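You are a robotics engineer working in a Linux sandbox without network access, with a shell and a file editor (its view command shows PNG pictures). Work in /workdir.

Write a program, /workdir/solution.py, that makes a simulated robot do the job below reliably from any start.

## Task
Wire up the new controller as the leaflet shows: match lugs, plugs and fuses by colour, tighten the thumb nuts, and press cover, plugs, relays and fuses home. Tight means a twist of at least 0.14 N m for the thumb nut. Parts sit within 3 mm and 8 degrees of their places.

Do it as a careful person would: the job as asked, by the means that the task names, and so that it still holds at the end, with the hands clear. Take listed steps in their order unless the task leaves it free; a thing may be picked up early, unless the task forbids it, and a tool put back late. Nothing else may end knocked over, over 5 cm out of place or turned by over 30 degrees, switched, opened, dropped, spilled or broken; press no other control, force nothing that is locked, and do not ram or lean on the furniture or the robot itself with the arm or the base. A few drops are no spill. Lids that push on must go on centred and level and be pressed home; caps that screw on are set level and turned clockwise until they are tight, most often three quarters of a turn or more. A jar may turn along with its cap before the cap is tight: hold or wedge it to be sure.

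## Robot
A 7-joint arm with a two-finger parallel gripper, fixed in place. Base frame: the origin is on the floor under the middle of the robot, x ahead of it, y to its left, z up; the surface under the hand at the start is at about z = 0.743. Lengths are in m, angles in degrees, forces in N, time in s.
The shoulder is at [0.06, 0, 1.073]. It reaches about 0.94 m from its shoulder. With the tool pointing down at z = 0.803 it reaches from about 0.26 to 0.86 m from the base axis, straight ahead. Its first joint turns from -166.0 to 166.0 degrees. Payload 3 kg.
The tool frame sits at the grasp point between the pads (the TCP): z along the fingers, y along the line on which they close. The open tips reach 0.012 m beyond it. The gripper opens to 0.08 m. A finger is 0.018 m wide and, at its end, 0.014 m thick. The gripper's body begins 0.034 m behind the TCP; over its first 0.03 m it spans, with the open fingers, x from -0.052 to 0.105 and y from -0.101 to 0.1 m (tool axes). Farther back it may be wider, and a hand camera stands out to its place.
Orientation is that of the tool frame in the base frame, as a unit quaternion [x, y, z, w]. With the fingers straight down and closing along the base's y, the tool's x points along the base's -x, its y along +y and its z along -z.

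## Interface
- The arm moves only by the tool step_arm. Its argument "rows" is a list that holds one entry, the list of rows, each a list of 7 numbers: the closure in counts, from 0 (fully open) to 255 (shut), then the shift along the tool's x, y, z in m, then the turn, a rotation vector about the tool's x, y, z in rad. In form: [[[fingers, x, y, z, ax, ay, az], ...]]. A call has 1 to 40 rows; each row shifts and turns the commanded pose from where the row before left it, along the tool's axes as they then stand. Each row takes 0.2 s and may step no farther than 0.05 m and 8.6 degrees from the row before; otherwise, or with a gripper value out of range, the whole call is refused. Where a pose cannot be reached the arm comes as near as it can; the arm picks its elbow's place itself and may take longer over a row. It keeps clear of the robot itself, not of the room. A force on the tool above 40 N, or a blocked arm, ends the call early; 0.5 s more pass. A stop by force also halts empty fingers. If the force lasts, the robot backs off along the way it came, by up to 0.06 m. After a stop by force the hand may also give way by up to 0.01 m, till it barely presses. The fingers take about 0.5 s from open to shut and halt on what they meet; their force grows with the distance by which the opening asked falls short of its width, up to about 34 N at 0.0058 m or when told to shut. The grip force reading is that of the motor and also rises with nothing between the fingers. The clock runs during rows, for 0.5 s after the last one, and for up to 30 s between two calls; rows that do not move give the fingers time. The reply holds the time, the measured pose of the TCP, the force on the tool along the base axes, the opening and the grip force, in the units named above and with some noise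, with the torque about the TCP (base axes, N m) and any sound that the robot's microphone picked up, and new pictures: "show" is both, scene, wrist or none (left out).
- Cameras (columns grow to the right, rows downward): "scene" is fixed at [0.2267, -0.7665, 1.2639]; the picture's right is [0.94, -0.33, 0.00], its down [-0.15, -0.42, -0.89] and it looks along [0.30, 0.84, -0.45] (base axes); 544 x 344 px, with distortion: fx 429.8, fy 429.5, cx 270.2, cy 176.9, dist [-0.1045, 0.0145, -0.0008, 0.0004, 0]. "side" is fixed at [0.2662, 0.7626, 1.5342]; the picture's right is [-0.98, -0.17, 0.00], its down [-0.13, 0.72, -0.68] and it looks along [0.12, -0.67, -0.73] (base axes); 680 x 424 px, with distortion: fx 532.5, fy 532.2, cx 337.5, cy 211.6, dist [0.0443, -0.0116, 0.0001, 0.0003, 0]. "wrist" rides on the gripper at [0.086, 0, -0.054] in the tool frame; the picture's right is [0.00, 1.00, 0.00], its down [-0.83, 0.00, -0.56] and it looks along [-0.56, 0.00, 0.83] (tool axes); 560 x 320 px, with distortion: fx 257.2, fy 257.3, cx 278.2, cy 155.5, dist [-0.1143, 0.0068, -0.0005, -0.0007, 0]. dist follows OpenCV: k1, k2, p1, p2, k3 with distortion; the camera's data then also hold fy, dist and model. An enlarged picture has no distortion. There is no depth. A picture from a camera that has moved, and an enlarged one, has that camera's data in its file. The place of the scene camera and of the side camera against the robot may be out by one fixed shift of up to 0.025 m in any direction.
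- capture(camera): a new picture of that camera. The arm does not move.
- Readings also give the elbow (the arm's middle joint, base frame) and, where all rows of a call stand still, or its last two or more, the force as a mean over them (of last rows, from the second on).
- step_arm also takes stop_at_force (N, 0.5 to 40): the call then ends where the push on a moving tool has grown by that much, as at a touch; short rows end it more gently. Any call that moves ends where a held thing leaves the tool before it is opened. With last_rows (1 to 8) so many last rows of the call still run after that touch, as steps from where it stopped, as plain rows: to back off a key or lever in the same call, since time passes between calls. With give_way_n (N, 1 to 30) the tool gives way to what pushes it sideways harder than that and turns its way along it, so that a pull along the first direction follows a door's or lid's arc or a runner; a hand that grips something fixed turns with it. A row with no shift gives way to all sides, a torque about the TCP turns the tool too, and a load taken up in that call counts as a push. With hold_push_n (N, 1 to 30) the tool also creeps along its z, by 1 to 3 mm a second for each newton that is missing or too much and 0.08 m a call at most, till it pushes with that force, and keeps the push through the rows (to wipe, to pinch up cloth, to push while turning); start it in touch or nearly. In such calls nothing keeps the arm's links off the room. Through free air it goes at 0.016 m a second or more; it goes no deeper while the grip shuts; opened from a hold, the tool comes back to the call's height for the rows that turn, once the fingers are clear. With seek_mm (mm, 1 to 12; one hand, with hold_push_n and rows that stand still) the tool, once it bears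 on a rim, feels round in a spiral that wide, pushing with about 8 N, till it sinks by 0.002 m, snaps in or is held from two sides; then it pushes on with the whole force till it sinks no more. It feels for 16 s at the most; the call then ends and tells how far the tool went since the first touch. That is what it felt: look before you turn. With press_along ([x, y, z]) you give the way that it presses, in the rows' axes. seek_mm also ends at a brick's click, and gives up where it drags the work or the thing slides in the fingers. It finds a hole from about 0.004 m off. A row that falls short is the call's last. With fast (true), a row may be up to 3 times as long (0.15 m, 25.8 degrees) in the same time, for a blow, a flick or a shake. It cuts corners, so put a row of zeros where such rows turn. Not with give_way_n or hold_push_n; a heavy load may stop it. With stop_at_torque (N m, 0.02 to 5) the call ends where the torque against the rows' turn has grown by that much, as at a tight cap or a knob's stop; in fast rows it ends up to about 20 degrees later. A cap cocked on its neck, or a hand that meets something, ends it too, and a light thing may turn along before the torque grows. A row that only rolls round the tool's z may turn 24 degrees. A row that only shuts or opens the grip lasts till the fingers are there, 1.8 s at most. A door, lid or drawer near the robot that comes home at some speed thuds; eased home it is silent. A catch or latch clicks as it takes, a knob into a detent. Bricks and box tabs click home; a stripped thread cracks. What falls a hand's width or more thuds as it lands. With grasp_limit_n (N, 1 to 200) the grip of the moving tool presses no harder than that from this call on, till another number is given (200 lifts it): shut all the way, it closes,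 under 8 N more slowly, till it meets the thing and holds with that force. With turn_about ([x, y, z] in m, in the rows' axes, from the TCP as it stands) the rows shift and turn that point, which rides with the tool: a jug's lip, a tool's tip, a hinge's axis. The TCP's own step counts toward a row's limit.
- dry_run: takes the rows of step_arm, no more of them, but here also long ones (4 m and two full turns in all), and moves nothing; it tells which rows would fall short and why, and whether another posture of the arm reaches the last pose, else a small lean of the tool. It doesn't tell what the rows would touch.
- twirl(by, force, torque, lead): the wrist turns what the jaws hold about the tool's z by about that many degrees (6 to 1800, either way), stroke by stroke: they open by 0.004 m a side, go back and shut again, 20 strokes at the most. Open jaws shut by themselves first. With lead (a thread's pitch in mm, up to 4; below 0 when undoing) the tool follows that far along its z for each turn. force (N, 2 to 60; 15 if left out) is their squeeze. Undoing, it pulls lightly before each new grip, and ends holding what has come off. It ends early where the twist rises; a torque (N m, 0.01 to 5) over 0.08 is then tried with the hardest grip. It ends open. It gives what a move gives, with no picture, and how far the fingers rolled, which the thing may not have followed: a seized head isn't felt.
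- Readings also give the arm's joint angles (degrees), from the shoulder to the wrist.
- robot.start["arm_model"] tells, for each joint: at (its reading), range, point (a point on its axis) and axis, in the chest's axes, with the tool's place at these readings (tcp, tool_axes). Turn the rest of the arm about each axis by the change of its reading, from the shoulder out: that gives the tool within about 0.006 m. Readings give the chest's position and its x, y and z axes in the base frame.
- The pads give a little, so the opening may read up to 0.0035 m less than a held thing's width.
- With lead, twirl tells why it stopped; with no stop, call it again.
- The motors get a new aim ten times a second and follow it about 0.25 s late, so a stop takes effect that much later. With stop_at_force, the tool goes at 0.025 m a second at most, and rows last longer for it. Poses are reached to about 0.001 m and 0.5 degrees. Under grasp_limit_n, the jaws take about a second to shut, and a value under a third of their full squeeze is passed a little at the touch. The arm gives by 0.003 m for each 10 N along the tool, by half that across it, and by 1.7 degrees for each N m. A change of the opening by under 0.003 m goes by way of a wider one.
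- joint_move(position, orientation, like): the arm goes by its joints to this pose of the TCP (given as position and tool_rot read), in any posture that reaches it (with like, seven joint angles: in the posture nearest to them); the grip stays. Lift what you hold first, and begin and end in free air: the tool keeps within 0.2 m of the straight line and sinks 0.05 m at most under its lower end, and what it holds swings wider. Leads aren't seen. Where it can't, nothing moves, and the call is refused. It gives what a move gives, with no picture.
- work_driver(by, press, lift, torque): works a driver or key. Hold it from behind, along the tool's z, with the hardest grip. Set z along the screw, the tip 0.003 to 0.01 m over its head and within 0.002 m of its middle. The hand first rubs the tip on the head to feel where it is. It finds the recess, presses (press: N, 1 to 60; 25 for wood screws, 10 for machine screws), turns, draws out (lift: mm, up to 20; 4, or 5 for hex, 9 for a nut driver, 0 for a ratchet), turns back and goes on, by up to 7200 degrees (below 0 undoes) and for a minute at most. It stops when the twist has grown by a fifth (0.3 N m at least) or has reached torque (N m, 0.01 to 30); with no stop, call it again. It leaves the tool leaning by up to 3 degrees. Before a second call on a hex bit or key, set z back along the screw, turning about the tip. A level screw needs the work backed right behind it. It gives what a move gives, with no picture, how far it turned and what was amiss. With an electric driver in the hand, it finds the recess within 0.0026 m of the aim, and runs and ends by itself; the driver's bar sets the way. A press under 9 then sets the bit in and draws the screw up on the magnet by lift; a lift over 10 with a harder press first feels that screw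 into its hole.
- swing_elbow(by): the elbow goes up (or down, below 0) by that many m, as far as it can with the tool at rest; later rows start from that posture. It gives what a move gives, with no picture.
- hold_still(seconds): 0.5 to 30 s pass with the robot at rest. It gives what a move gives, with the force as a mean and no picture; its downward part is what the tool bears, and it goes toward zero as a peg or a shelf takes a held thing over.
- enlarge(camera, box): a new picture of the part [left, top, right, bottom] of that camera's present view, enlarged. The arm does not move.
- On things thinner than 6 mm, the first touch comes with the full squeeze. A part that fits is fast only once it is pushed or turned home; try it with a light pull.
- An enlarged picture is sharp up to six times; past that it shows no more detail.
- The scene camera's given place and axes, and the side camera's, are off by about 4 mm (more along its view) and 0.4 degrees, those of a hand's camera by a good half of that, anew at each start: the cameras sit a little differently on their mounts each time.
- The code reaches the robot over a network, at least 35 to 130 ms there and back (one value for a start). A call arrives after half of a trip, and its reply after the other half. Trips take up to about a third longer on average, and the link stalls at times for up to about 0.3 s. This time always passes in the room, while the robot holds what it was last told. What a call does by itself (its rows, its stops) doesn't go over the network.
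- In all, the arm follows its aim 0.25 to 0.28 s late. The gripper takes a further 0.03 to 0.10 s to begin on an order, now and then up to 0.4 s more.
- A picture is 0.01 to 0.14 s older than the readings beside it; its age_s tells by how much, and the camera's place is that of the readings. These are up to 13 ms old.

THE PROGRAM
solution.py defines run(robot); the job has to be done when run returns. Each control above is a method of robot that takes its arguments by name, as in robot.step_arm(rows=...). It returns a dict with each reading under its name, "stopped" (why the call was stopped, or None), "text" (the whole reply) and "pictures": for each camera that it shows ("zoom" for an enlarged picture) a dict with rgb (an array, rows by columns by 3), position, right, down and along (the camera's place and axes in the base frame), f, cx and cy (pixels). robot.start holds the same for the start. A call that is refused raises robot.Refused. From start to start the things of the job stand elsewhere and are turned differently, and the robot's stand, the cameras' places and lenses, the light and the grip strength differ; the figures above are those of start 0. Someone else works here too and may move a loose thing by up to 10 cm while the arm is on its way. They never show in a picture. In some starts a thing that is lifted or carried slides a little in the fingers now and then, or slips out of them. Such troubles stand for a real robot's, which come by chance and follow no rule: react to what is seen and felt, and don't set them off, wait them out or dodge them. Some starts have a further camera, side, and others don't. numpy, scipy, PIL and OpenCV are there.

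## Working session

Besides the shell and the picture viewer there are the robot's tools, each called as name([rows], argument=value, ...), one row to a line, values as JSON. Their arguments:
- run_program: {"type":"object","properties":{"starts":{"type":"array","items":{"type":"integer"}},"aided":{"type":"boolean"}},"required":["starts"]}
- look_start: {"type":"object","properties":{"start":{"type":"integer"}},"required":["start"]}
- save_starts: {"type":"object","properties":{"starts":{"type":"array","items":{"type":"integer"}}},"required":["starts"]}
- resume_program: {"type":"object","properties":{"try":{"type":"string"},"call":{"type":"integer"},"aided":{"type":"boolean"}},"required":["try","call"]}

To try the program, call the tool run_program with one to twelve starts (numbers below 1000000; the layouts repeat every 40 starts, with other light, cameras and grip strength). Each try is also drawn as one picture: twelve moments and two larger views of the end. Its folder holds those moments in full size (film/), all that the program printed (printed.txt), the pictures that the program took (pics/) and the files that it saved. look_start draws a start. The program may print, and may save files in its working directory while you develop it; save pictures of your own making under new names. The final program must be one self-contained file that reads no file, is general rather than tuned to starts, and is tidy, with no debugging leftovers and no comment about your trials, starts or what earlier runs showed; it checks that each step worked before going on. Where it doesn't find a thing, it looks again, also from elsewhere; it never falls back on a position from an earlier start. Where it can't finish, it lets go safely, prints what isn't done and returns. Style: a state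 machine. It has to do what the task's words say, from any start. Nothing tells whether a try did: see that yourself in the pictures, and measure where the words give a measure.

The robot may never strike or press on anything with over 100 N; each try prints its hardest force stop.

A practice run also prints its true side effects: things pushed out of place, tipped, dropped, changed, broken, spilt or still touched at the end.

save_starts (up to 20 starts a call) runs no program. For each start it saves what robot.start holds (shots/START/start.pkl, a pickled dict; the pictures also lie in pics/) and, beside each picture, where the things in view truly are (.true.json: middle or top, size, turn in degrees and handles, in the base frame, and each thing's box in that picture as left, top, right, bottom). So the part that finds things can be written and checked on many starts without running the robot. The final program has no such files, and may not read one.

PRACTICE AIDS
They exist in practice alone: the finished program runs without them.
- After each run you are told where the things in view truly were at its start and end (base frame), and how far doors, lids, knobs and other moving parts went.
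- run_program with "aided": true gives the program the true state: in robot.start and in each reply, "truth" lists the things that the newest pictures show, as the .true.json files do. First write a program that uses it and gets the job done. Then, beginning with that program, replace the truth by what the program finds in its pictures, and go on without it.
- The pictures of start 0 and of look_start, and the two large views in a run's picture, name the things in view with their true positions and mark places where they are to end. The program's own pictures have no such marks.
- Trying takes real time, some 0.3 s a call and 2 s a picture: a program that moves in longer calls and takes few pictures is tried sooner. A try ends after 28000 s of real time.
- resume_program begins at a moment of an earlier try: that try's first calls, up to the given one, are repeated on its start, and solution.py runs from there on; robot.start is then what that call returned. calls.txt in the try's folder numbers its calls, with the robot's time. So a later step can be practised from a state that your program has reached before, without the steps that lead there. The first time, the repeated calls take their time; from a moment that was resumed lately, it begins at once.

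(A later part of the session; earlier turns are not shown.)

View /tmp/m.png

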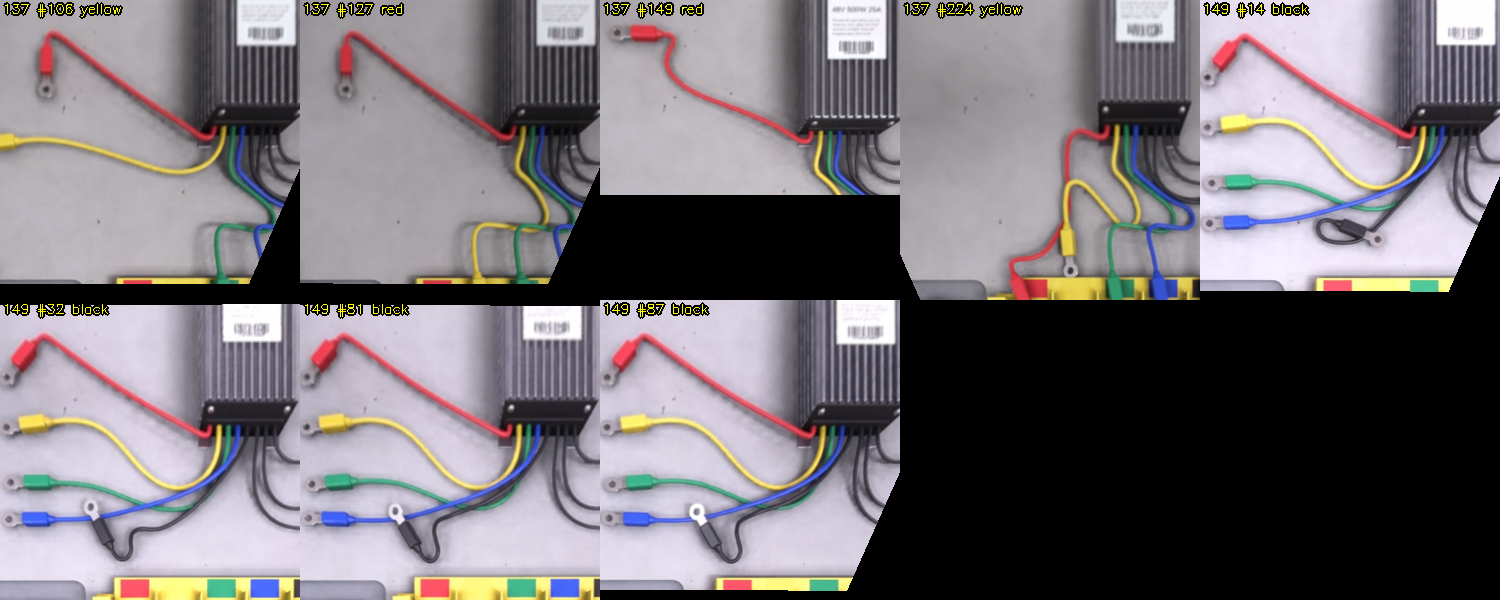

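```bash
cd /workdir && wc -l src/*.py && cat src/45_plan.py
```

```text
    16 src/00_head.py
   196 src/10_geom.py
    83 src/15_model.py
    36 src/16_parts.py
   177 src/20_view.py
    88 src/25_colour.py
   163 src/27_search.py
   290 src/30_arm.py
    78 src/40_site.py
   123 src/42_terrain.py
   157 src/45_plan.py
   507 src/50_kinds.py
   344 src/60_job.py
  2258 total
# --------------------------------------------------------------------------- choosing a grip

# hand: the hand's pose; held: where the part will sit in the hand; doubt: by how much more its width may be off.
Grip = collections.namedtuple("Grip", "cost hand held width doubt opening final")
# turned: by how much the hand should turn on the way so that a wire uncoils, or None.
Goal = collections.namedtuple("Goal", "cost pose turned is_seat")
Route = collections.namedtuple("Route", "cost grip goal")


def lean_of(hands):
    return np.degrees(np.arccos(np.clip(-hands[..., 2, 2], -1, 1)))


class Hold:
    """The grips on one portion of a part that close along one axis: at some angles about it, with the pads at some points.

    A hold that is not final serves only to bring the part to a place where it is easier to take.
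    """

    def __init__(self, portion, axis, angles, pads, cost=0.0, final=True):
        self.points = grid(*[np.linspace(*span(extent), 9) for extent in portion])
        extent = np.ptp(self.points, axis=0)
        self.width = float(extent @ np.abs(axis))
        self.area = extent.prod() / self.width
        ways = [apply(turn(axis, angle), Y if axis[2] else -Z) for angle in angles]
        self.hands = np.array([frame(pad, np.cross(axis, way), way) @ shift(0, 0, -3) for way in ways for pad in pads])
        self.cost, self.final = cost, final


def both_ways(portion, axis, *details, **options):
    return [Hold(portion, side * axis, *details, **options) for side in (-1, 1)]


class Planner:
    """Finds a grip that is clear of everything and within reach, where the part lies and where it is to go."""

    LEAST_PAD_AREA = 28.0
    DETOUR = 8.0
    DRAG = 32.0

    def __init__(self, arm, terrain, part):
        self.arm, self.terrain, self.part = arm, terrain, part
        self.near, self.wide = terrain.relief(1), terrain.relief(3)
        self.known = {}

    def best_route(self, pose, aside):
        """Straight to the part's seat if that goes well; else, or if it is only in the way, to a stopover.

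        Where room is short the fingers may close askew and, as a last resort, feel their way down among loose things.
        """
        routes, stopovers = [], None
        level, sloping = [(None, 0)], [(roll, 0) for roll in (0, -14, 14)]
        skewed = list(itertools.product((None, -14, 14), (-45, -30, -15, 15, 30, 45)))
        for slants, bold in ((level, False), (sloping, False), (skewed, False), (sloping + skewed, True)):
            if bold:
                if routes or not self.part.setbacks:
                    break
                self.near = cv2.dilate(self.terrain.fixed, disc(3))
            grips = self.grips(pose, slants)
            if not aside:
                routes += self.to_seat(grips, self.part.coil)
            if grips and not any(route.cost < 4 + self.DETOUR for route in routes):
                stopovers = stopovers or self.part.stopovers(self, pose, aside)
                routes += self.route(grips, stopovers, 53)
            if any(route.cost < 12 + self.DETOUR for route in routes):
                break
        return min(routes, key=lambda route: route.cost, default=None)

    def to_seat(self, grips, turned=None):
        return self.route([grip for grip in grips if grip.final], [Goal(0.0, self.part.seat, turned, True)], self.part.most_lean)

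    def strain(self, hand):
        """A cost that grows as the hand's pose brings a joint near its limit; infinite if it is out of reach."""
        key = tuple(np.rint(hand[:3] * (20, 20, 20, 0.1)).ravel())
            margin = min(self.arm.margin(hand), self.arm.margin(lifted(hand, 50)) + 2)
            self.known[key] = max(0.0, 20 - margin) / 8 if margin > 3 else np.inf

    def grips(self, pose, slants=((None, 0),)):
        """All ways to take the part at this pose. A slant is the closing line's slope (None: about level) and its skew."""
        return [grip for twin, hold, slant in itertools.product(self.part.symmetries, self.part.holds, slants)
                for grip in self.grips_of_hold(pose @ twin, hold, *slant)]

    def grips_of_hold(self, pose, hold, roll, skew):
        across = (pose @ hold.hands[0])[:3, 1]
        slope = 90 - angle_between(across, Z)
        askew = slope - (np.clip(slope, -self.part.most_roll, self.part.most_roll) if roll is None else roll)
        aligned = placed(turn(Z, skew) @ turn(unit(np.cross(across, Z)), -askew) @ pose, pose[:3, 3])
        hands = aligned @ hold.hands
        hands = hands[lean_of(hands) < 53]
        if abs(askew) > 36 or not len(hands):
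            return []
        body = apply(pose, hold.points)
        spanned, off_centre = np.full(len(hands), max(hold.width, np.ptp(body @ hands[0, :3, 1]))), np.zeros(len(hands))
        if skew:
            local = (np.vstack([body[::4], apply(pose, self.part.shape.points[::3])]) - hands[:, None, :3, 3]) @ hands[:, :3, :3]
            between = (np.abs(local[..., 0]) < 10.3) & (local[..., 2] < 13)
            left, right = (np.max(side * local[..., 1], axis=1, where=between, initial=0) for side in (-1, 1))
            spanned, off_centre = left + right, (right - left) / 2
        hands[:, :3, 3] += off_centre[:, None] * hands[:, :3, 1]
        hands[:, 2, 3] += np.maximum(0, self.terrain.intrusion(self.near, hands, spanned + 3) + 0.9)
        crowding = np.clip(self.terrain.intrusion(self.wide, hands, spanned + 9), 0, 10)
        slack = 4 + sum(2.5 * (self.terrain.intrusion(self.near, hands, spanned + more) < 0) for more in (8, 12))
        local = (body - hands[:, None, :3, 3]) @ hands[:, :3, :3]
        area = hold.area * (ramp(np.abs(local[..., 0]), 10.3, 7.3) * ramp(np.abs(local[..., 2] - 3), 10.2, 8.2)).mean(axis=1)
        cost = hold.cost + 250 / (area + 1) + 0.3 * crowding + 0.15 * abs(askew) + 0.1 * abs(skew) + 0.03 * lean_of(hands)
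        for failed in self.part.failed_grips:
            cost += 4 * (np.abs(hands - failed)[:, :3] * (3, 3, 3, 0.15) < 1).all(axis=(1, 2))
        return [Grip(cost[i], hands[i], shift(0, off_centre[i], 0) @ inverse(hands[i]) @ aligned, hold.width,
                     0.3 * np.hypot(askew, skew), spanned[i] + slack[i], hold.final and not skew)
                for i in np.flatnonzero(area > self.LEAST_PAD_AREA)]

    def route(self, grips, goals, most_lean):
        """The best pair of grip and goal, as a list of one route or none."""
        options = []
        holds = np.array([inverse(grip.held) for grip in grips]).reshape(-1, 4, 4)
        openings = np.array([grip.width + 4 for grip in grips])
        for goal in goals:
            hands = goal.pose @ holds
            index = np.flatnonzero((lean_of(hands) < most_lean) & (np.abs(hands[:, 2, 1]) < 0.2))
            index = index[self.terrain.intrusion(self.terrain.fixed, hands[index], openings[index]) < (-0.5 if goal.is_seat else 2.5)]
            crowding = np.clip(self.terrain.intrusion(self.wide, hands[index], openings[index]) + 2, 0, 12)
            for i, cost in zip(index, goal.cost + 0.3 * crowding + 2 * lean_of(hands[index]) / most_lean):
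                if goal.turned is not None:
                    cost += 14 * (abs(self.arm.attitude(hands[i])[1] - self.arm.attitude(grips[i].hand)[1] - goal.turned) > 150)
                options.append(Route(grips[i].cost + cost, grips[i], goal))
        best = Route(np.inf, None, None)
        for cost, grip, goal in sorted(options, key=lambda route: route.cost):
            if cost >= best.cost:
                break
            cost += self.strain(grip.hand) + self.strain(goal.pose @ inverse(grip.held))
            if cost < best.cost:
                best = Route(cost, grip, goal)
        return [best] if best.grip else []

    def way_out(self, pose):
        """The level direction in which the part is most easily drawn towards open ground."""
        terrain, room = self.terrain, self.terrain.room(6)

        def hindrance(way):
            swept = apply(pose, self.part.shape.points[::4]) + np.linspace(4 * way, self.DRAG * way, 8)[:, None]
            blocked = terrain.read(terrain.fixed, swept) > swept[..., 2] + 1.5
            return 1000 * blocked.mean() - min(40, terrain.read(room, swept[-1].mean(axis=0))) + CHANCE.uniform(0, 5)

        return min(circle(1, 0, 16), key=hindrance)

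    def touch_point(self, pose, way):
        """The hand's pose with the shut fingertips on top of the part, from which they can draw it that way, or None."""
        corners = apply(pose, self.part.blob.corners)
        top = np.r_[corners[:, :2].mean(axis=0), corners[:, 2].max()]
        offsets = sorted(grid(range(-9, 10, 3), range(-9, 10, 3), [12.2]), key=lambda offset: norm(offset + 3 * way))
        hands = np.array([hand_pose(top + offset, yaw) for offset in offsets for yaw in range(0, 360, 15)])
        relief = cv2.dilate(self.terrain.fixed, disc(7))
        for by in np.linspace(0, self.DRAG, 5):
            hands = hands[self.terrain.intrusion(relief, shift(by * way) @ hands, 1) < -0.5]
        return next((hand for hand in hands if self.strain(hand) < 1.5), None)
```

```bash
cd /workdir && cat src/50_kinds.py
```

```text
# --------------------------------------------------------------------------- the parts and how each goes in

CLEARING = (120, 190)


def best_fit(fits):
    return max(fits, key=lambda found: found[1])


def upright(pose):
    """The pose of a part that looks the same from below, with its upper side up."""
    return pose if pose[2, 2] >= 0 else pose @ turn(X, 180)


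class Part:
    """A loose part, what is known of it, and its seat."""

    faces = []
    tumbles = is_keyed = False
    symmetries = [np.eye(4)]
    lookalikes = [np.eye(4)]
    tumbled_lookalikes = []
    nests = []
    stances = []
    most_roll = 0.0
    most_lean = 12.0
    slack = (3, 3, 0.7, 4, 4, 8)
    field = 100.0
    survey_lean = -3.0
    carrying_height = 75.0
    caution = {}
    way_in = (0, 0, 14)
    side_play = [0]
    check_yaws = (0, 70)

    LEAST_QUALITY = 0.5

    def __init__(self, name, colour, seat, relies_on=()):
        self.name, self.colour, self.seat, self.relies_on = name, colour, seat, relies_on
        self.done = self.was_put_in = self.is_fast = self.is_kinked = False
        self.last_seen = self.lost_at = self.coil = None
        self.failed_grips = []
        self.setbacks = self.misses = self.times_moved = self.times_in_the_way = 0

    def middle(self, pose):
        return apply(pose, (self.shape.corners.min(axis=0) + self.shape.corners.max(axis=0)) / 2)

    # ---- finding it

    def likely_spots(self):
        return ([] if self.last_seen is None else [self.last_seen[:2]]) + self.haunts

    def can_be_at(self, points):
        return True

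    def identify(self, arm, terrain, rough, wide):
        """The part's pose from closer looks at a sighting, or None if it is something else, and the views taken."""
        if not self.tumbles:
            if not arm.is_at(wide.hand):
                arm.travel(wide.hand)
            view = arm.look(rough[:3, 3], 1.3 * self.field)
            pose, quality = best_fit(fit(self.shape, rough @ twin, [view], self.slack, FAR_REACHES) for twin in self.lookalikes)
            quality *= colour_share(self, view, pose) > 0.2
            if quality < 0.25 or (quality > 0.68 and not self.setbacks) or not self.tumbled_lookalikes:
                return pose if quality > self.LEAST_QUALITY else None, [view]
        views, found = [], [(rough, 0.0)]
        for view in self.views_from_around(arm, terrain, apply(rough, self.blob.corners.mean(axis=0))):
            views.append(view)
            if len(views) > 1:
                found.append(self.any_pose_in(views, found[-1][0] if found[-1][1] > self.LEAST_QUALITY else rough))
                if found[-1][1] < 0.38 or (found[-1][1] > 0.7 and not self.is_keyed):
                    break
        pose, quality = found[-1] if found[-1][1] > self.LEAST_QUALITY or best_fit(found)[1] < 0.62 else best_fit(found)
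        return pose if quality > self.LEAST_QUALITY else None, views

    def views_from_around(self, arm, terrain, point):
        for roll in (-60, 50, 160):
            with contextlib.suppress(Setback):
                hands = [arm.outlook(point, arm.bearing(point) + roll, lean, 155) for lean in (-5, 8, 20)]
                arm.travel(next((hand for hand in hands if terrain.in_sight(point, (hand @ CAMERA)[:3, 3])), hands[-1]))
                yield arm.look(point, 150)

    def any_pose_in(self, views, rough):
        """The pose and its quality from views from several sides, however the part may lie."""
        centre = shift(self.blob.corners.mean(axis=0))
        poses = np.vstack([scattered([rough @ centre], 2500, spread) for spread in ((4, 4, 6, 120, 120, 120), (6, 6, 5, 10, 10, 60))])
        outlines = climb(self, views, poses @ inverse(centre), (2.5, 2.5, 2.5, 10, 10, 10), 4.0, 10)
        if outlines[0][1] < 0.3:
            return rough, 0.0
        poses = scattered([pose @ twin for pose, _ in [*outlines, (rough, 0)] for twin in self.tumbled_lookalikes],
                          600 // len(self.tumbled_lookalikes), (3, 3, 3, 10, 10, 14))
        found = climb(self, views, poses, (1.5, 1.5, 1.5, 5, 5, 5), 2.5, 20, by_edges=True)

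        def merit(pose):
            return 1.5 * lettering_score(self.faces, pose, views) - self.is_sunk(pose)

        twins = sorted((found[0][0] @ twin for twin in self.tumbled_lookalikes), key=merit, reverse=True)[:12]
        best = max((fit(self.shape, twin, views, LOOSE_SLACK) for twin in twins), key=lambda f: f[1] + merit(f[0]))
        closer, _ = climb(self, views, scattered([best[0]], 6, (1, 1, 1, 2, 2, 2)), (1, 1, 1, 3, 3, 3), 1.2, 6, by_edges=True)[0]
        pose, quality = best_fit([best, *(fit(self.shape, guess, views, LOOSE_SLACK) for guess in (best[0], closer))])
        return pose, 0.0 if self.is_sunk(pose) else min(quality, 0.25 + silhouette_scores(self, views, pose[None], 1.5)[0])

    def is_sunk(self, pose):
        """Whether the pose is impossible because it lies in the bench or in something fixed."""
        corners, middle = apply(pose, self.shape.corners), apply(pose, self.blob.corners.mean(axis=0, keepdims=True))
        floor = 0 if PLATE.depth(corners * (1, 1, 0) - Z).max() < 0 else TABLE
        return corners[:, 2].min() < floor - 3 or min(BOARD.depth(middle), TRAY.depth(middle)) < 0

    def lies_under(self, other, pose, wide, terrain):
        return False

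    # ---- moving it

    def stopovers(self, planner, pose, aside):
        """Goals on the free bench, the cheaper the more easily the part can go on to its seat from there.

        The part may be set down a little tilted, so that it tips into its stance.
        """
        goals = []
        for spot in planner.terrain.free_spots(CLEARING, 2, 38, 3):
            for stance, yaw in itertools.product(self.stances, range(0, 360, 30)):
                place = shift(spot) @ turn(Z, yaw)
                onward = planner.to_seat(planner.grips(place @ self.shape.resting(stance)))
                cost = planner.DETOUR + (0.4 * onward[0].cost if onward else 15 - 8 * stance[2, 2]) + CHANCE.uniform(0, 0.5)
                goals += [Goal(cost + 0.3 * norm(tilt), place @ self.shape.resting(turn(tilt, 1) @ stance), None, False)
                          for tilt in (0 * X, 15 * X, -15 * X, 15 * Y, -15 * Y)]
        return goals

    def refuge(self, terrain, pose):
        """Where to put the part back if, taken from this pose, it does not go in."""
        spots = terrain.free_spots(CLEARING, 1, 38, 3) if self.tumbles else []
        return shift(spots[0]) @ self.shape.resting(pose) if spots else pose

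    def depth_below_top(self, grip):
        """How far below the part's highest point the fingertips get."""
        return max(0.0, apply(grip.hand @ grip.held, self.shape.corners)[:, 2].max() - grip.hand[2, 3] + 15)

    def pose_in_hand(self, arm, held):
        """Where the part now sits between the fingers; it may have slid."""
        pads, expected = arm.pose @ shift(0, 0, 6), arm.pose @ held
        view = arm.look(self.middle(expected), self.field)

        def fitted(guess):
            return fit(self.shape, guess, [view], (1, 0.3, 1, 1.5, 3, 1), pivot=pads)

        def slid(way):
            return likeliest(self.shape, [pads @ shift(by * way) @ turn(Y, pitch) @ inverse(pads) @ expected
                                          for by in np.linspace(-14, 14, 49) for pitch in range(-56, 57, 2)], view)

        pose, quality = fitted(expected)
        across = unit(np.cross(Y, apply(inverse(pads), view.eye) - apply(inverse(pads), self.middle(expected))))
        other, other_quality = best_fit(fitted(fitted(slid(apply(turn(Y, angle), across)))[0]) for angle in (0, 36, 72, 108, 144))
        return inverse(arm.pose) @ (other if other_quality > max(quality + 0.1, 0.55) else pose)

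    # ---- putting it in

    def entry(self, pose):
        """The pose just before the part goes in."""
        return shift(self.way_in) @ pose

    def still_to_go(self, pose):
        return float((pose - self.seat)[:3, 3] @ unit(self.way_in))

    def is_engaged(self, pose):
        """Whether the part is some way into its seat."""
        aside = norm(np.cross((pose - self.seat)[:3, 3], unit(self.way_in)))
        return aside < 2.5 and self.still_to_go(pose) < norm(self.way_in) - 1

    def install(self, arm, held):
        """Presses the part into its seat until it holds against a light pull."""
        outward, arm.has_snapped = unit(self.way_in), False
        for force in (25, 28, 30):
            if force < 30 and self.is_engaged(arm.pose @ held):
                arm.press(-outward, force)
            else:
                arm.settle(self.entry(self.seat) @ inverse(held))
                arm.seek(-outward, force)
            self.is_fast = (arm.has_snapped or self.still_to_go(arm.pose @ held) < 3) and arm.is_held_back(outward)
            if self.is_fast:
                return arm.let_go(6)
        raise Setback("it does not go in")

    def look_at_seat(self, arm, yaw=0):
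        """The part's pose if it is seen at its seat, else None, and the view."""
        point = self.middle(self.seat)
        arm.travel(arm.outlook(point, yaw, -10, 150))
        view = arm.look(point, self.field)
        poses = [shift(short * unit(self.way_in) + aside * Y) @ self.seat
                 for aside in self.side_play for short in np.arange(-2, 12, 0.5)]
        pose, quality = fit(self.shape, likeliest(self.shape, poses, view), [view],
                            (*(0.3 + np.abs(unit(self.way_in))), 1, 1, 1), (1.0, 0.7, 0.5, 0.45))
        return pose if quality > 0.45 else None, view

    def is_home(self, pose):
        return self.is_fast and self.is_engaged(pose) and self.still_to_go(pose) < 2.2 and gap(pose, self.seat)[1] < 5


class Wired(Part):
    """A part on one of the controller's wires."""

    reach = 190.0
    caution = {"stop_at_force": 10}

    def likely_spots(self):
        return ([] if self.last_seen is None else [(0.6 * self.last_seen + 0.4 * OUTLET)[:2]]) + self.haunts

    def can_be_at(self, points):
        return (points[..., 0] > -12) & (np.linalg.norm(points - OUTLET, axis=-1) < 320)

    def identify(self, arm, terrain, rough, wide):
        pose, views = super().identify(arm, terrain, rough, wide)
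        if pose is None or not self.can_be_at(pose[:3, 3]):
            return None, views
        self.coil = wrap(180 - heading(pose[:3, 0]))
        return upright(pose), views

    def stopovers(self, planner, pose, aside):
        """Goals a little way towards the seat or, for a part that is in the way, at its place in the fan of wires."""
        here = pose[:3, 3]
        onward = (100, self.seat[1, 3], here[2]) - here
        near = OUTLET + apply(turn(Z, self.fan_angle), self.reach * X) if aside else here + unit(onward) * min(norm(onward), 70)
        wanted = self.coil + aside * wrap(self.fan_angle - 180)
        turns = {np.clip(wanted, -most, most) for most in (0, 45, 90, 150, 220)}
        goals = [Goal(planner.DETOUR + 0.03 * norm(spot - near) + 0.02 * abs(wanted - turned),
                      shift(spot) @ turn(Z, heading(pose[:3, 0]) + turned) @ stance, turned, False)
                 for spot, stance, turned in itertools.product(planner.terrain.free_spots(near, 6, 26, 6), self.stances, turns)]
        return [goal for goal in goals if self.wire_needed(goal.pose) < max(self.reach - 5, self.wire_needed(pose))]

    def wire_needed(self, pose):
        return norm(apply(pose, -25 * X) - OUTLET)


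class Lug(Wired):
    shape, blob, thickness = LUG, Shape([box(26, 10, 10)], spacing=3), 11.0
    rests = [shift(0, 0, 5.5)]
    lookalikes = [np.eye(4), turn(Z, 180)]
    tumbled_lookalikes = [turn(Z, yaw) @ turn(X, roll) for yaw in (0, 180) for roll in range(0, 180, 30)]
    haunts = [(150, 150), (260, 130)]
    holds = [Hold((24, 11.2, 8), -Y, (-10, 0, 10), [(-8.8, 0, 5.2)]),
             Hold((24, 11.2, 8), Y, (-10, 0, 10), [(-8.8, 0, 5.2)], cost=1.5),
             *both_ways((24, 11.2, 8), Y, range(-40, 41, 20), [(x, 0, 4) for x in (-12, 0, 12)], final=False),
             *both_ways((24, 8, 10.8), Z, (0, 180), [(0, 0, 0)], cost=3, final=False),
             *both_ways(((21, 33), 15.2, 3.5), Y, [0], [(27, 0, 4.5)], cost=2, final=False)]
    field = 125.0
    carrying_height = 46.0
    way_in = (-0.5, 0, 12)

    def __init__(self, colour):
        self.stud = shift(0, STUDS[colour], RING_SEAT + 0.9)
        self.fan_angle, self.reach = 95 - 0.4 * STUDS[colour], 170.0 if colour == "black" else 210.0
        self.wire = np.empty((0, 3))
        super().__init__(f"{colour} lug", colour, self.on_stud())

    @property
    def stances(self):
        """A lug on its side is tipped back or, if its twisted wire keeps rolling it, right over."""
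        return self.rests + [shift(0, 0, 7.5) @ turn(X, side * (80 if self.times_moved < 2 else 100)) for side in (-1, 1)]

    def on_stud(self, yaw=0.0, rise=0.0, roll=0.0):
        return lifted(self.stud, rise) @ turn(Z, 180 + yaw) @ turn(X, roll) @ shift(-RING)

    def identify(self, arm, terrain, rough, wide):
        pose, views = super().identify(arm, terrain, rough, wide)
        if pose is not None:
            self.wire, coil = follow_wire(wide, self.colour, pose)
            passing = apply(inverse(pose), self.wire[5:])
            is_looped = (LUG.depth(passing) < 3).any()
            # A wire that lies across the sleeve would wind round the fingers if its loop were undone.
            is_across = ((np.abs(passing[:, 0] + 8) < 12) & (np.abs(passing[:, 1]) < 2.2)).any()
            self.coil = 90 + wrap(coil - 90) if is_across or abs(coil - 90) > (330 if is_looped else 230) else coil
            self.is_kinked = is_looped or (self.coil < 45 and self.lost_at is None)
        return pose, views

    def lies_under(self, other, pose, wide, terrain):
        """Whether another lug, or its wire, lies across this one."""
        if not isinstance(other, Lug) or other.stud[1, 3] < self.stud[1, 3]:
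            return False
        line = np.vstack([apply(pose, np.linspace(RING, -13 * X, 10)), self.wire])
        line = np.linspace(line[:-1], line[1:], 4, endpoint=False).reshape(-1, 3)
        covered = wide.sample(wide.project([line]), colour_map(wide, other.colour))[0] > 0.6
        for sleeve, score in sightings(other, wide, terrain)[:1]:
            covered |= (score > 0.6) & (np.abs(apply(inverse(sleeve), line)[:, :2]) < (28, 3)).all(axis=1)
        return (covered & (np.linalg.norm(line - OUTLET, axis=1) > 80) & (line[:, 0] > 50)).sum() >= 3

    def is_engaged(self, pose):
        return False

    def install(self, arm, held):
        """Lowers the ring over the stud."""
        self.coil, self.wire, self.is_kinked = 0.0, np.empty((0, 3)), False
        arm.settle(self.entry(self.seat) @ inverse(held))
        for _ in range(2):
            arm.seek(-Z, 5)
            if apply(arm.pose @ held, RING)[2] < RING_SEAT + 5:
                return arm.let_go(8)
        raise Setback("the ring does not go over the stud")

    def view_of_stud(self, arm, yaw):
        point = apply(self.stud, (20, 0, 4))
        arm.travel(arm.outlook(point, yaw, 12, 160), height=70)
        return arm.look(point, 145)

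    def look_at_seat(self, arm, yaw=0):
        view = self.view_of_stud(arm, yaw)
        return self.pose_near_stud(view), view

    def pose_near_stud(self, view):
        """The lug's pose if the view shows it loosely on its stud or beside that."""
        guesses = [likeliest(LUG, [self.on_stud(*way) for way in grid(range(-50, 51), range(0, 11, 2), [roll])], view)
                   for roll in range(-45, 46, 15)]
        found = best_fit(fit(LUG, guess, [view], (1, 1, 1.5, 8, 8, 3), pivot=self.stud) for guess in guesses)
        if found[1] < 0.6:
            shifts = np.array([shift(step) for step in grid(range(-20, 31), range(-22, 23), [0])])
            guesses = [likeliest(LUG, shifts @ self.on_stud(yaw, 2), view) for yaw in range(-40, 41, 5)]
            found = best_fit([found, *(fit(LUG, guess, [view], (2, 2, 1, 8, 8, 4)) for guess in guesses)])
        return found[0] if found[1] > 0.45 else None

    def is_home(self, pose):
        ring = apply(pose, RING)
        return norm((ring - self.stud[:3, 3])[:2]) < 2.8 and ring[2] < STUD_TOP + 1

    def turned(self, arm):
        """By how much the lug is turned under its nut, or None if it is not seen there."""
        screens = [(NUT, lifted(self.stud, 1))]
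        for yaw in (0, 70):
            view = self.view_of_stud(arm, yaw)
            guess = likeliest(SHANK, [self.on_stud(angle) for angle in range(-45, 46)], view, screens)
            pose, quality = fit(SHANK, guess, [view], (0.7, 0.7, 0.3, 1, 1, 2), (1.4, 1.0, 0.7, 0.5, 0.45), self.stud, screens)
            if quality > 0.45 and self.is_home(pose):
                return heading(-pose[:3, 0])
        return None

    def straighten(self, arm, turned):
        """Dips an edge of the shut fingertips beside the sleeve and rakes the sleeve into line."""
        side, y = np.sign(turned), self.stud[1, 3]
        edge = np.array([8.8 * side, 0, 12.2])
        hand = hand_pose((41.5, y + 40 * np.sin(np.radians(turned)) + 10 * side, 19), 90, -25 * side) @ shift(-edge)
        arm.travel(lifted(hand, 14), height=75, opening=1)
        arm.touch(hand, 6)
        for _ in range(4):
            beyond = side * (apply(arm.pose, edge)[1] - y) - 7.1
            if beyond < 0.6 or arm.touch(shift(0, -side * (beyond + 0.3), 0) @ arm.aim, 25):
                break
        arm.move(shift(0, 2 * side, 0) @ arm.pose, shift(0, 2 * side, 30) @ arm.pose, step=10)


class Plug(Wired):
    shape, thickness = PLUG, 20.0
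    blob = Shape([Solid(np.vstack([box(22, 20, 12).corners, box((9, 21), 15, 8).corners]))], spacing=4)
    rests = stances = [shift(0, 0, 6.4)]
    lookalikes = tumbled_lookalikes = [np.eye(4), shift(10, 0, 0) @ turn(Z, 180)]
    haunts = [(160, -200)]
    holds = [Hold((20, 20, 11), -Y, (-15, 0, 15), [(-1, 0, 4.5)]),
             Hold((20, 20, 11), Y, (-15, 0, 15), [(-1, 0, 4.5)], cost=1.5),
             *both_ways((20, 20, 11), Y, range(-40, 41, 20), [(x, 0, 4) for x in (-10, 0, 10)], final=False)]
    most_lean = 17.0
    way_in = (13, 0, 0)

    def __init__(self, colour):
        super().__init__(f"{colour} plug", colour, shift(68.7, PLUG_SOCKETS[colour], 15.4) @ turn(Z, 180))
        self.fan_angle = -183 - 0.5 * PLUG_SOCKETS[colour]
        self.survey_lean = 26.0 if colour == "white" else 10.0


class Nut(Part):
    shape, blob, thickness = NUT, Shape([Solid(np.vstack([circle(10.5, z, 12) for z in (6, 19.7)]))], spacing=5), 21.0
    rests = [np.eye(4), shift(0, 0, 10.3) @ turn(Y, 90)]
    stances = [turn(Y, angle) for angle in (0, 90, -90)]
    symmetries = [turn(Z, angle) for angle in range(0, 360, 15)]
    tumbled_lookalikes = [np.eye(4), shift(0, 0, 25.7) @ turn(X, 180)]
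    haunts = [(-30, 200), (-30, -50)]
    holds = [Hold((14, 20.6, (6, 19.7)), Y, [0], [(0, 0, 21.2)]),
             Hold((14, 20.6, (6, 19.7)), Y, range(0, 360, 10), [(0, 0, 13)], final=False),
             Hold((12, 12, (0, 20)), Z, [-90], [(0, 0, 10)], cost=1, final=False)]
    slack = (3, 3, 1, 0.5, 0.5, 0.01)
    field = 80.0
    way_in = (0, 0, 10)

    SNUG, TIGHT = 0.1, 0.14
    CLEAR, LIGHT_HOLD = 27.5, 18.5

    def __init__(self, lug, relies_on):
        super().__init__(f"thumb nut on the {lug.colour} stud", "black", lifted(lug.stud, 0.9), relies_on)
        self.lug = lug

    def hand(self, yaw):
        """Where the hand turns the nut, with the fingertips above the towers."""
        return hand_pose((*self.seat[:2, 3], 45.2 if abs(self.seat[1, 3]) > 80 else 43.8), yaw)

    def install(self, arm, held):
        """Screws the nut down, and straightens the lug under it."""
        if not self.is_engaged(arm.pose @ held):
            self.start_thread(arm, held)
        self.run_down(arm)
        for _ in range(4):
            self.tighten(arm)
            turned = self.lug.turned(arm)
            if turned is None:
                raise Setback("the lug is not seen lying flat under it")
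            if abs(turned) < 4.5:
                self.is_fast = True
                return
            self.lug.straighten(arm, turned)
            arm.travel(lifted(self.hand(0), 12), height=58, opening=self.CLEAR)
        raise Setback("the lug under it stays askew")

    def start_thread(self, arm, held):
        """Sets the nut on the stud and turns it until it holds against a light pull."""
        def spun(hand, by):
            return [self.seat @ turn(Z, angle) @ inverse(self.seat) @ hand for angle in np.linspace(0, by, 2 + int(abs(by) / 8))[1:]]

        hand = self.entry(self.seat) @ inverse(held)
        farthest = min(arm.bearing(self.seat[:3, 3]) + 175, arm.attitude(arm.pose)[1] + arm.spare_roll - 15)
        hand = spun(hand, farthest - arm.attitude(hand)[1])[-1]
        for attempt in range(3):
            arm.travel(lifted(hand, 4), height=0)
            arm.settle(hand)
            arm.touch(lifted(hand, -7), 6)
            if attempt or (arm.pose @ held)[2, 3] > STUD_TOP - 0.5:
                arm.seek(-Z, 5)
            arm.follow(*spun(arm.aim, -270), hold_push_n=4)
            if arm.touch(lifted(arm.pose, 5), 9, step=1):
                return arm.move(lifted(arm.aim, -1))
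        raise Setback("its thread does not catch")

    def run_down(self, arm):
        """Spins the nut in long, light strokes until it is snug."""
        ahead = arm.bearing(self.seat[:3, 3])
        arm.stay(opening=self.CLEAR)
        arm.settle(self.hand(arm.attitude(arm.pose)[1]))
        for _ in range(12):
            if arm.roll_to(ahead + 185):
                arm.settle(self.hand(arm.attitude(arm.pose)[1]))
            arm.stay(opening=self.LIGHT_HOLD)
            if arm.width < self.LIGHT_HOLD + 0.6:
                raise Setback("the fingers do not find it on the stud")
            snug = arm.roll_to(ahead - 100, stop_at_torque=self.SNUG)
            arm.stay(opening=self.CLEAR)
            if snug:
                return

    def tighten(self, arm):
        """Turns slowly with the hardest grip until the twist is passed twice running, by as much as the grip allows."""
        for excess in (0.08, 0.06, 0.04, 0.03, 0.02, 0.02):
            arm.roll_to(arm.bearing(self.seat[:3, 3]) + 60)
            arm.settle(self.hand(arm.attitude(arm.pose)[1]))
            arm.stay(opening=self.LIGHT_HOLD)
            arm.stay(opening=0)
            tight = all("torque" in str(arm.follow(arm.aim @ turn(Z, by), sweep=3, stop_at_torque=self.TIGHT + excess))
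                        for by in (115, 40))
            arm.stay(opening=self.CLEAR)
            if tight:
                return arm.move(lifted(arm.aim, 20), step=10)
        raise Setback("it does not get tight")


class Cover(Part):
    shape, blob, thickness = COVER, Shape([box(242, 44, (-3, 0))], spacing=8), 44.0
    rests = [shift(0, 0, 24)]
    symmetries = [np.eye(4), turn(Z, 180)]
    haunts = [(210, 360)]
    holds = [Hold(((x - 15, x + 15), 44, (-17, 0)), Y, (-20, -10, 0, 10, 20), [(x, 0, -3)], cost=abs(x) / 10) for x in (-25, 0, 25)]
    most_lean = 22.0
    slack = (4, 4, 1, 1, 1, 3)
    field = 330.0
    carrying_height = 95.0
    way_in = (0, 0, 12)
    side_play = np.linspace(-15, 15, 61)
    check_yaws = (0, 12)

    def __init__(self):
        super().__init__("cover", "yellow", shift(0, 0, 45.6) @ turn(Z, 90))


class Relay(Part):
    shape, faces, blob, thickness = RELAY, RELAY_FACES, Shape([box(29, 29, 28.5)], spacing=6), 29.0
    tumbles = is_keyed = True
    rests = [shift(0, 0, z) for z in (14.5, 25, 30)]
    nests = [shift(nest) @ shift(0, 0, 14.5) for nest in RELAY_NESTS]
    stances = [np.eye(4)] + [turn(axis, angle) for axis in (X, Y) for angle in (-90, 90)]
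    tumbled_lookalikes = [turn(v, 1) for v in Rotation.create_group("O").as_rotvec(degrees=True)]
    haunts = [(0, 290)]
    holds = [hold for axis in (X, Y) for hold in both_ways((30.4, 28.2, 28), axis, range(0, 360, 5), [(0, 0, 2)])]
    most_roll, most_lean = 8.0, 53.0
    carrying_height = 100.0

    def __init__(self, number):
        super().__init__(f"relay {number + 1}", "black", shift(RELAY_SOCKETS[number]) @ shift(0, 0, 14.8))


class Fuse(Part):
    shape, faces, blob, thickness = FUSE, FUSE_FACES, Shape([box(29, 8, 22)], spacing=4), 13.0
    tumbles = True
    rests = [shift(0, 0, 27), shift(0, 0, 4.5) @ turn(X, 90), shift(0, 0, 14) @ turn(X, 45), shift(0, 0, 14) @ turn(Y, 90)]
    nests = [shift(nest) @ shift(0, 0, 12) for nest in FUSE_NESTS]
    stances = [turn(X, 90), turn(Y, 90), turn(X, 180)]
    symmetries = [np.eye(4), turn(Z, 180)]
    tumbled_lookalikes = [np.eye(4), turn(X, 180)]
    haunts = [(0, 190)]
    holds = [*both_ways((29, 8, 22), X, range(0, 360, 5), [(0, 0, 1), (0, 0, 6)]),
             *both_ways((29, 8.4, 22), Y, range(0, 360, 10), [(0, 0, 5)]),
             *both_ways((24, 2.5, (-23, 11)), Z, range(0, 360, 15), [(0, 0, -6)], cost=2, final=False)]
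    most_roll, most_lean = 8.0, 53.0
    carrying_height = 100.0

    def __init__(self, colour):
        super().__init__(f"{colour} fuse", colour, shift(FUSE_HOLDERS[colour]) @ shift(0, 0, 11.5) @ turn(Z, 90))
```

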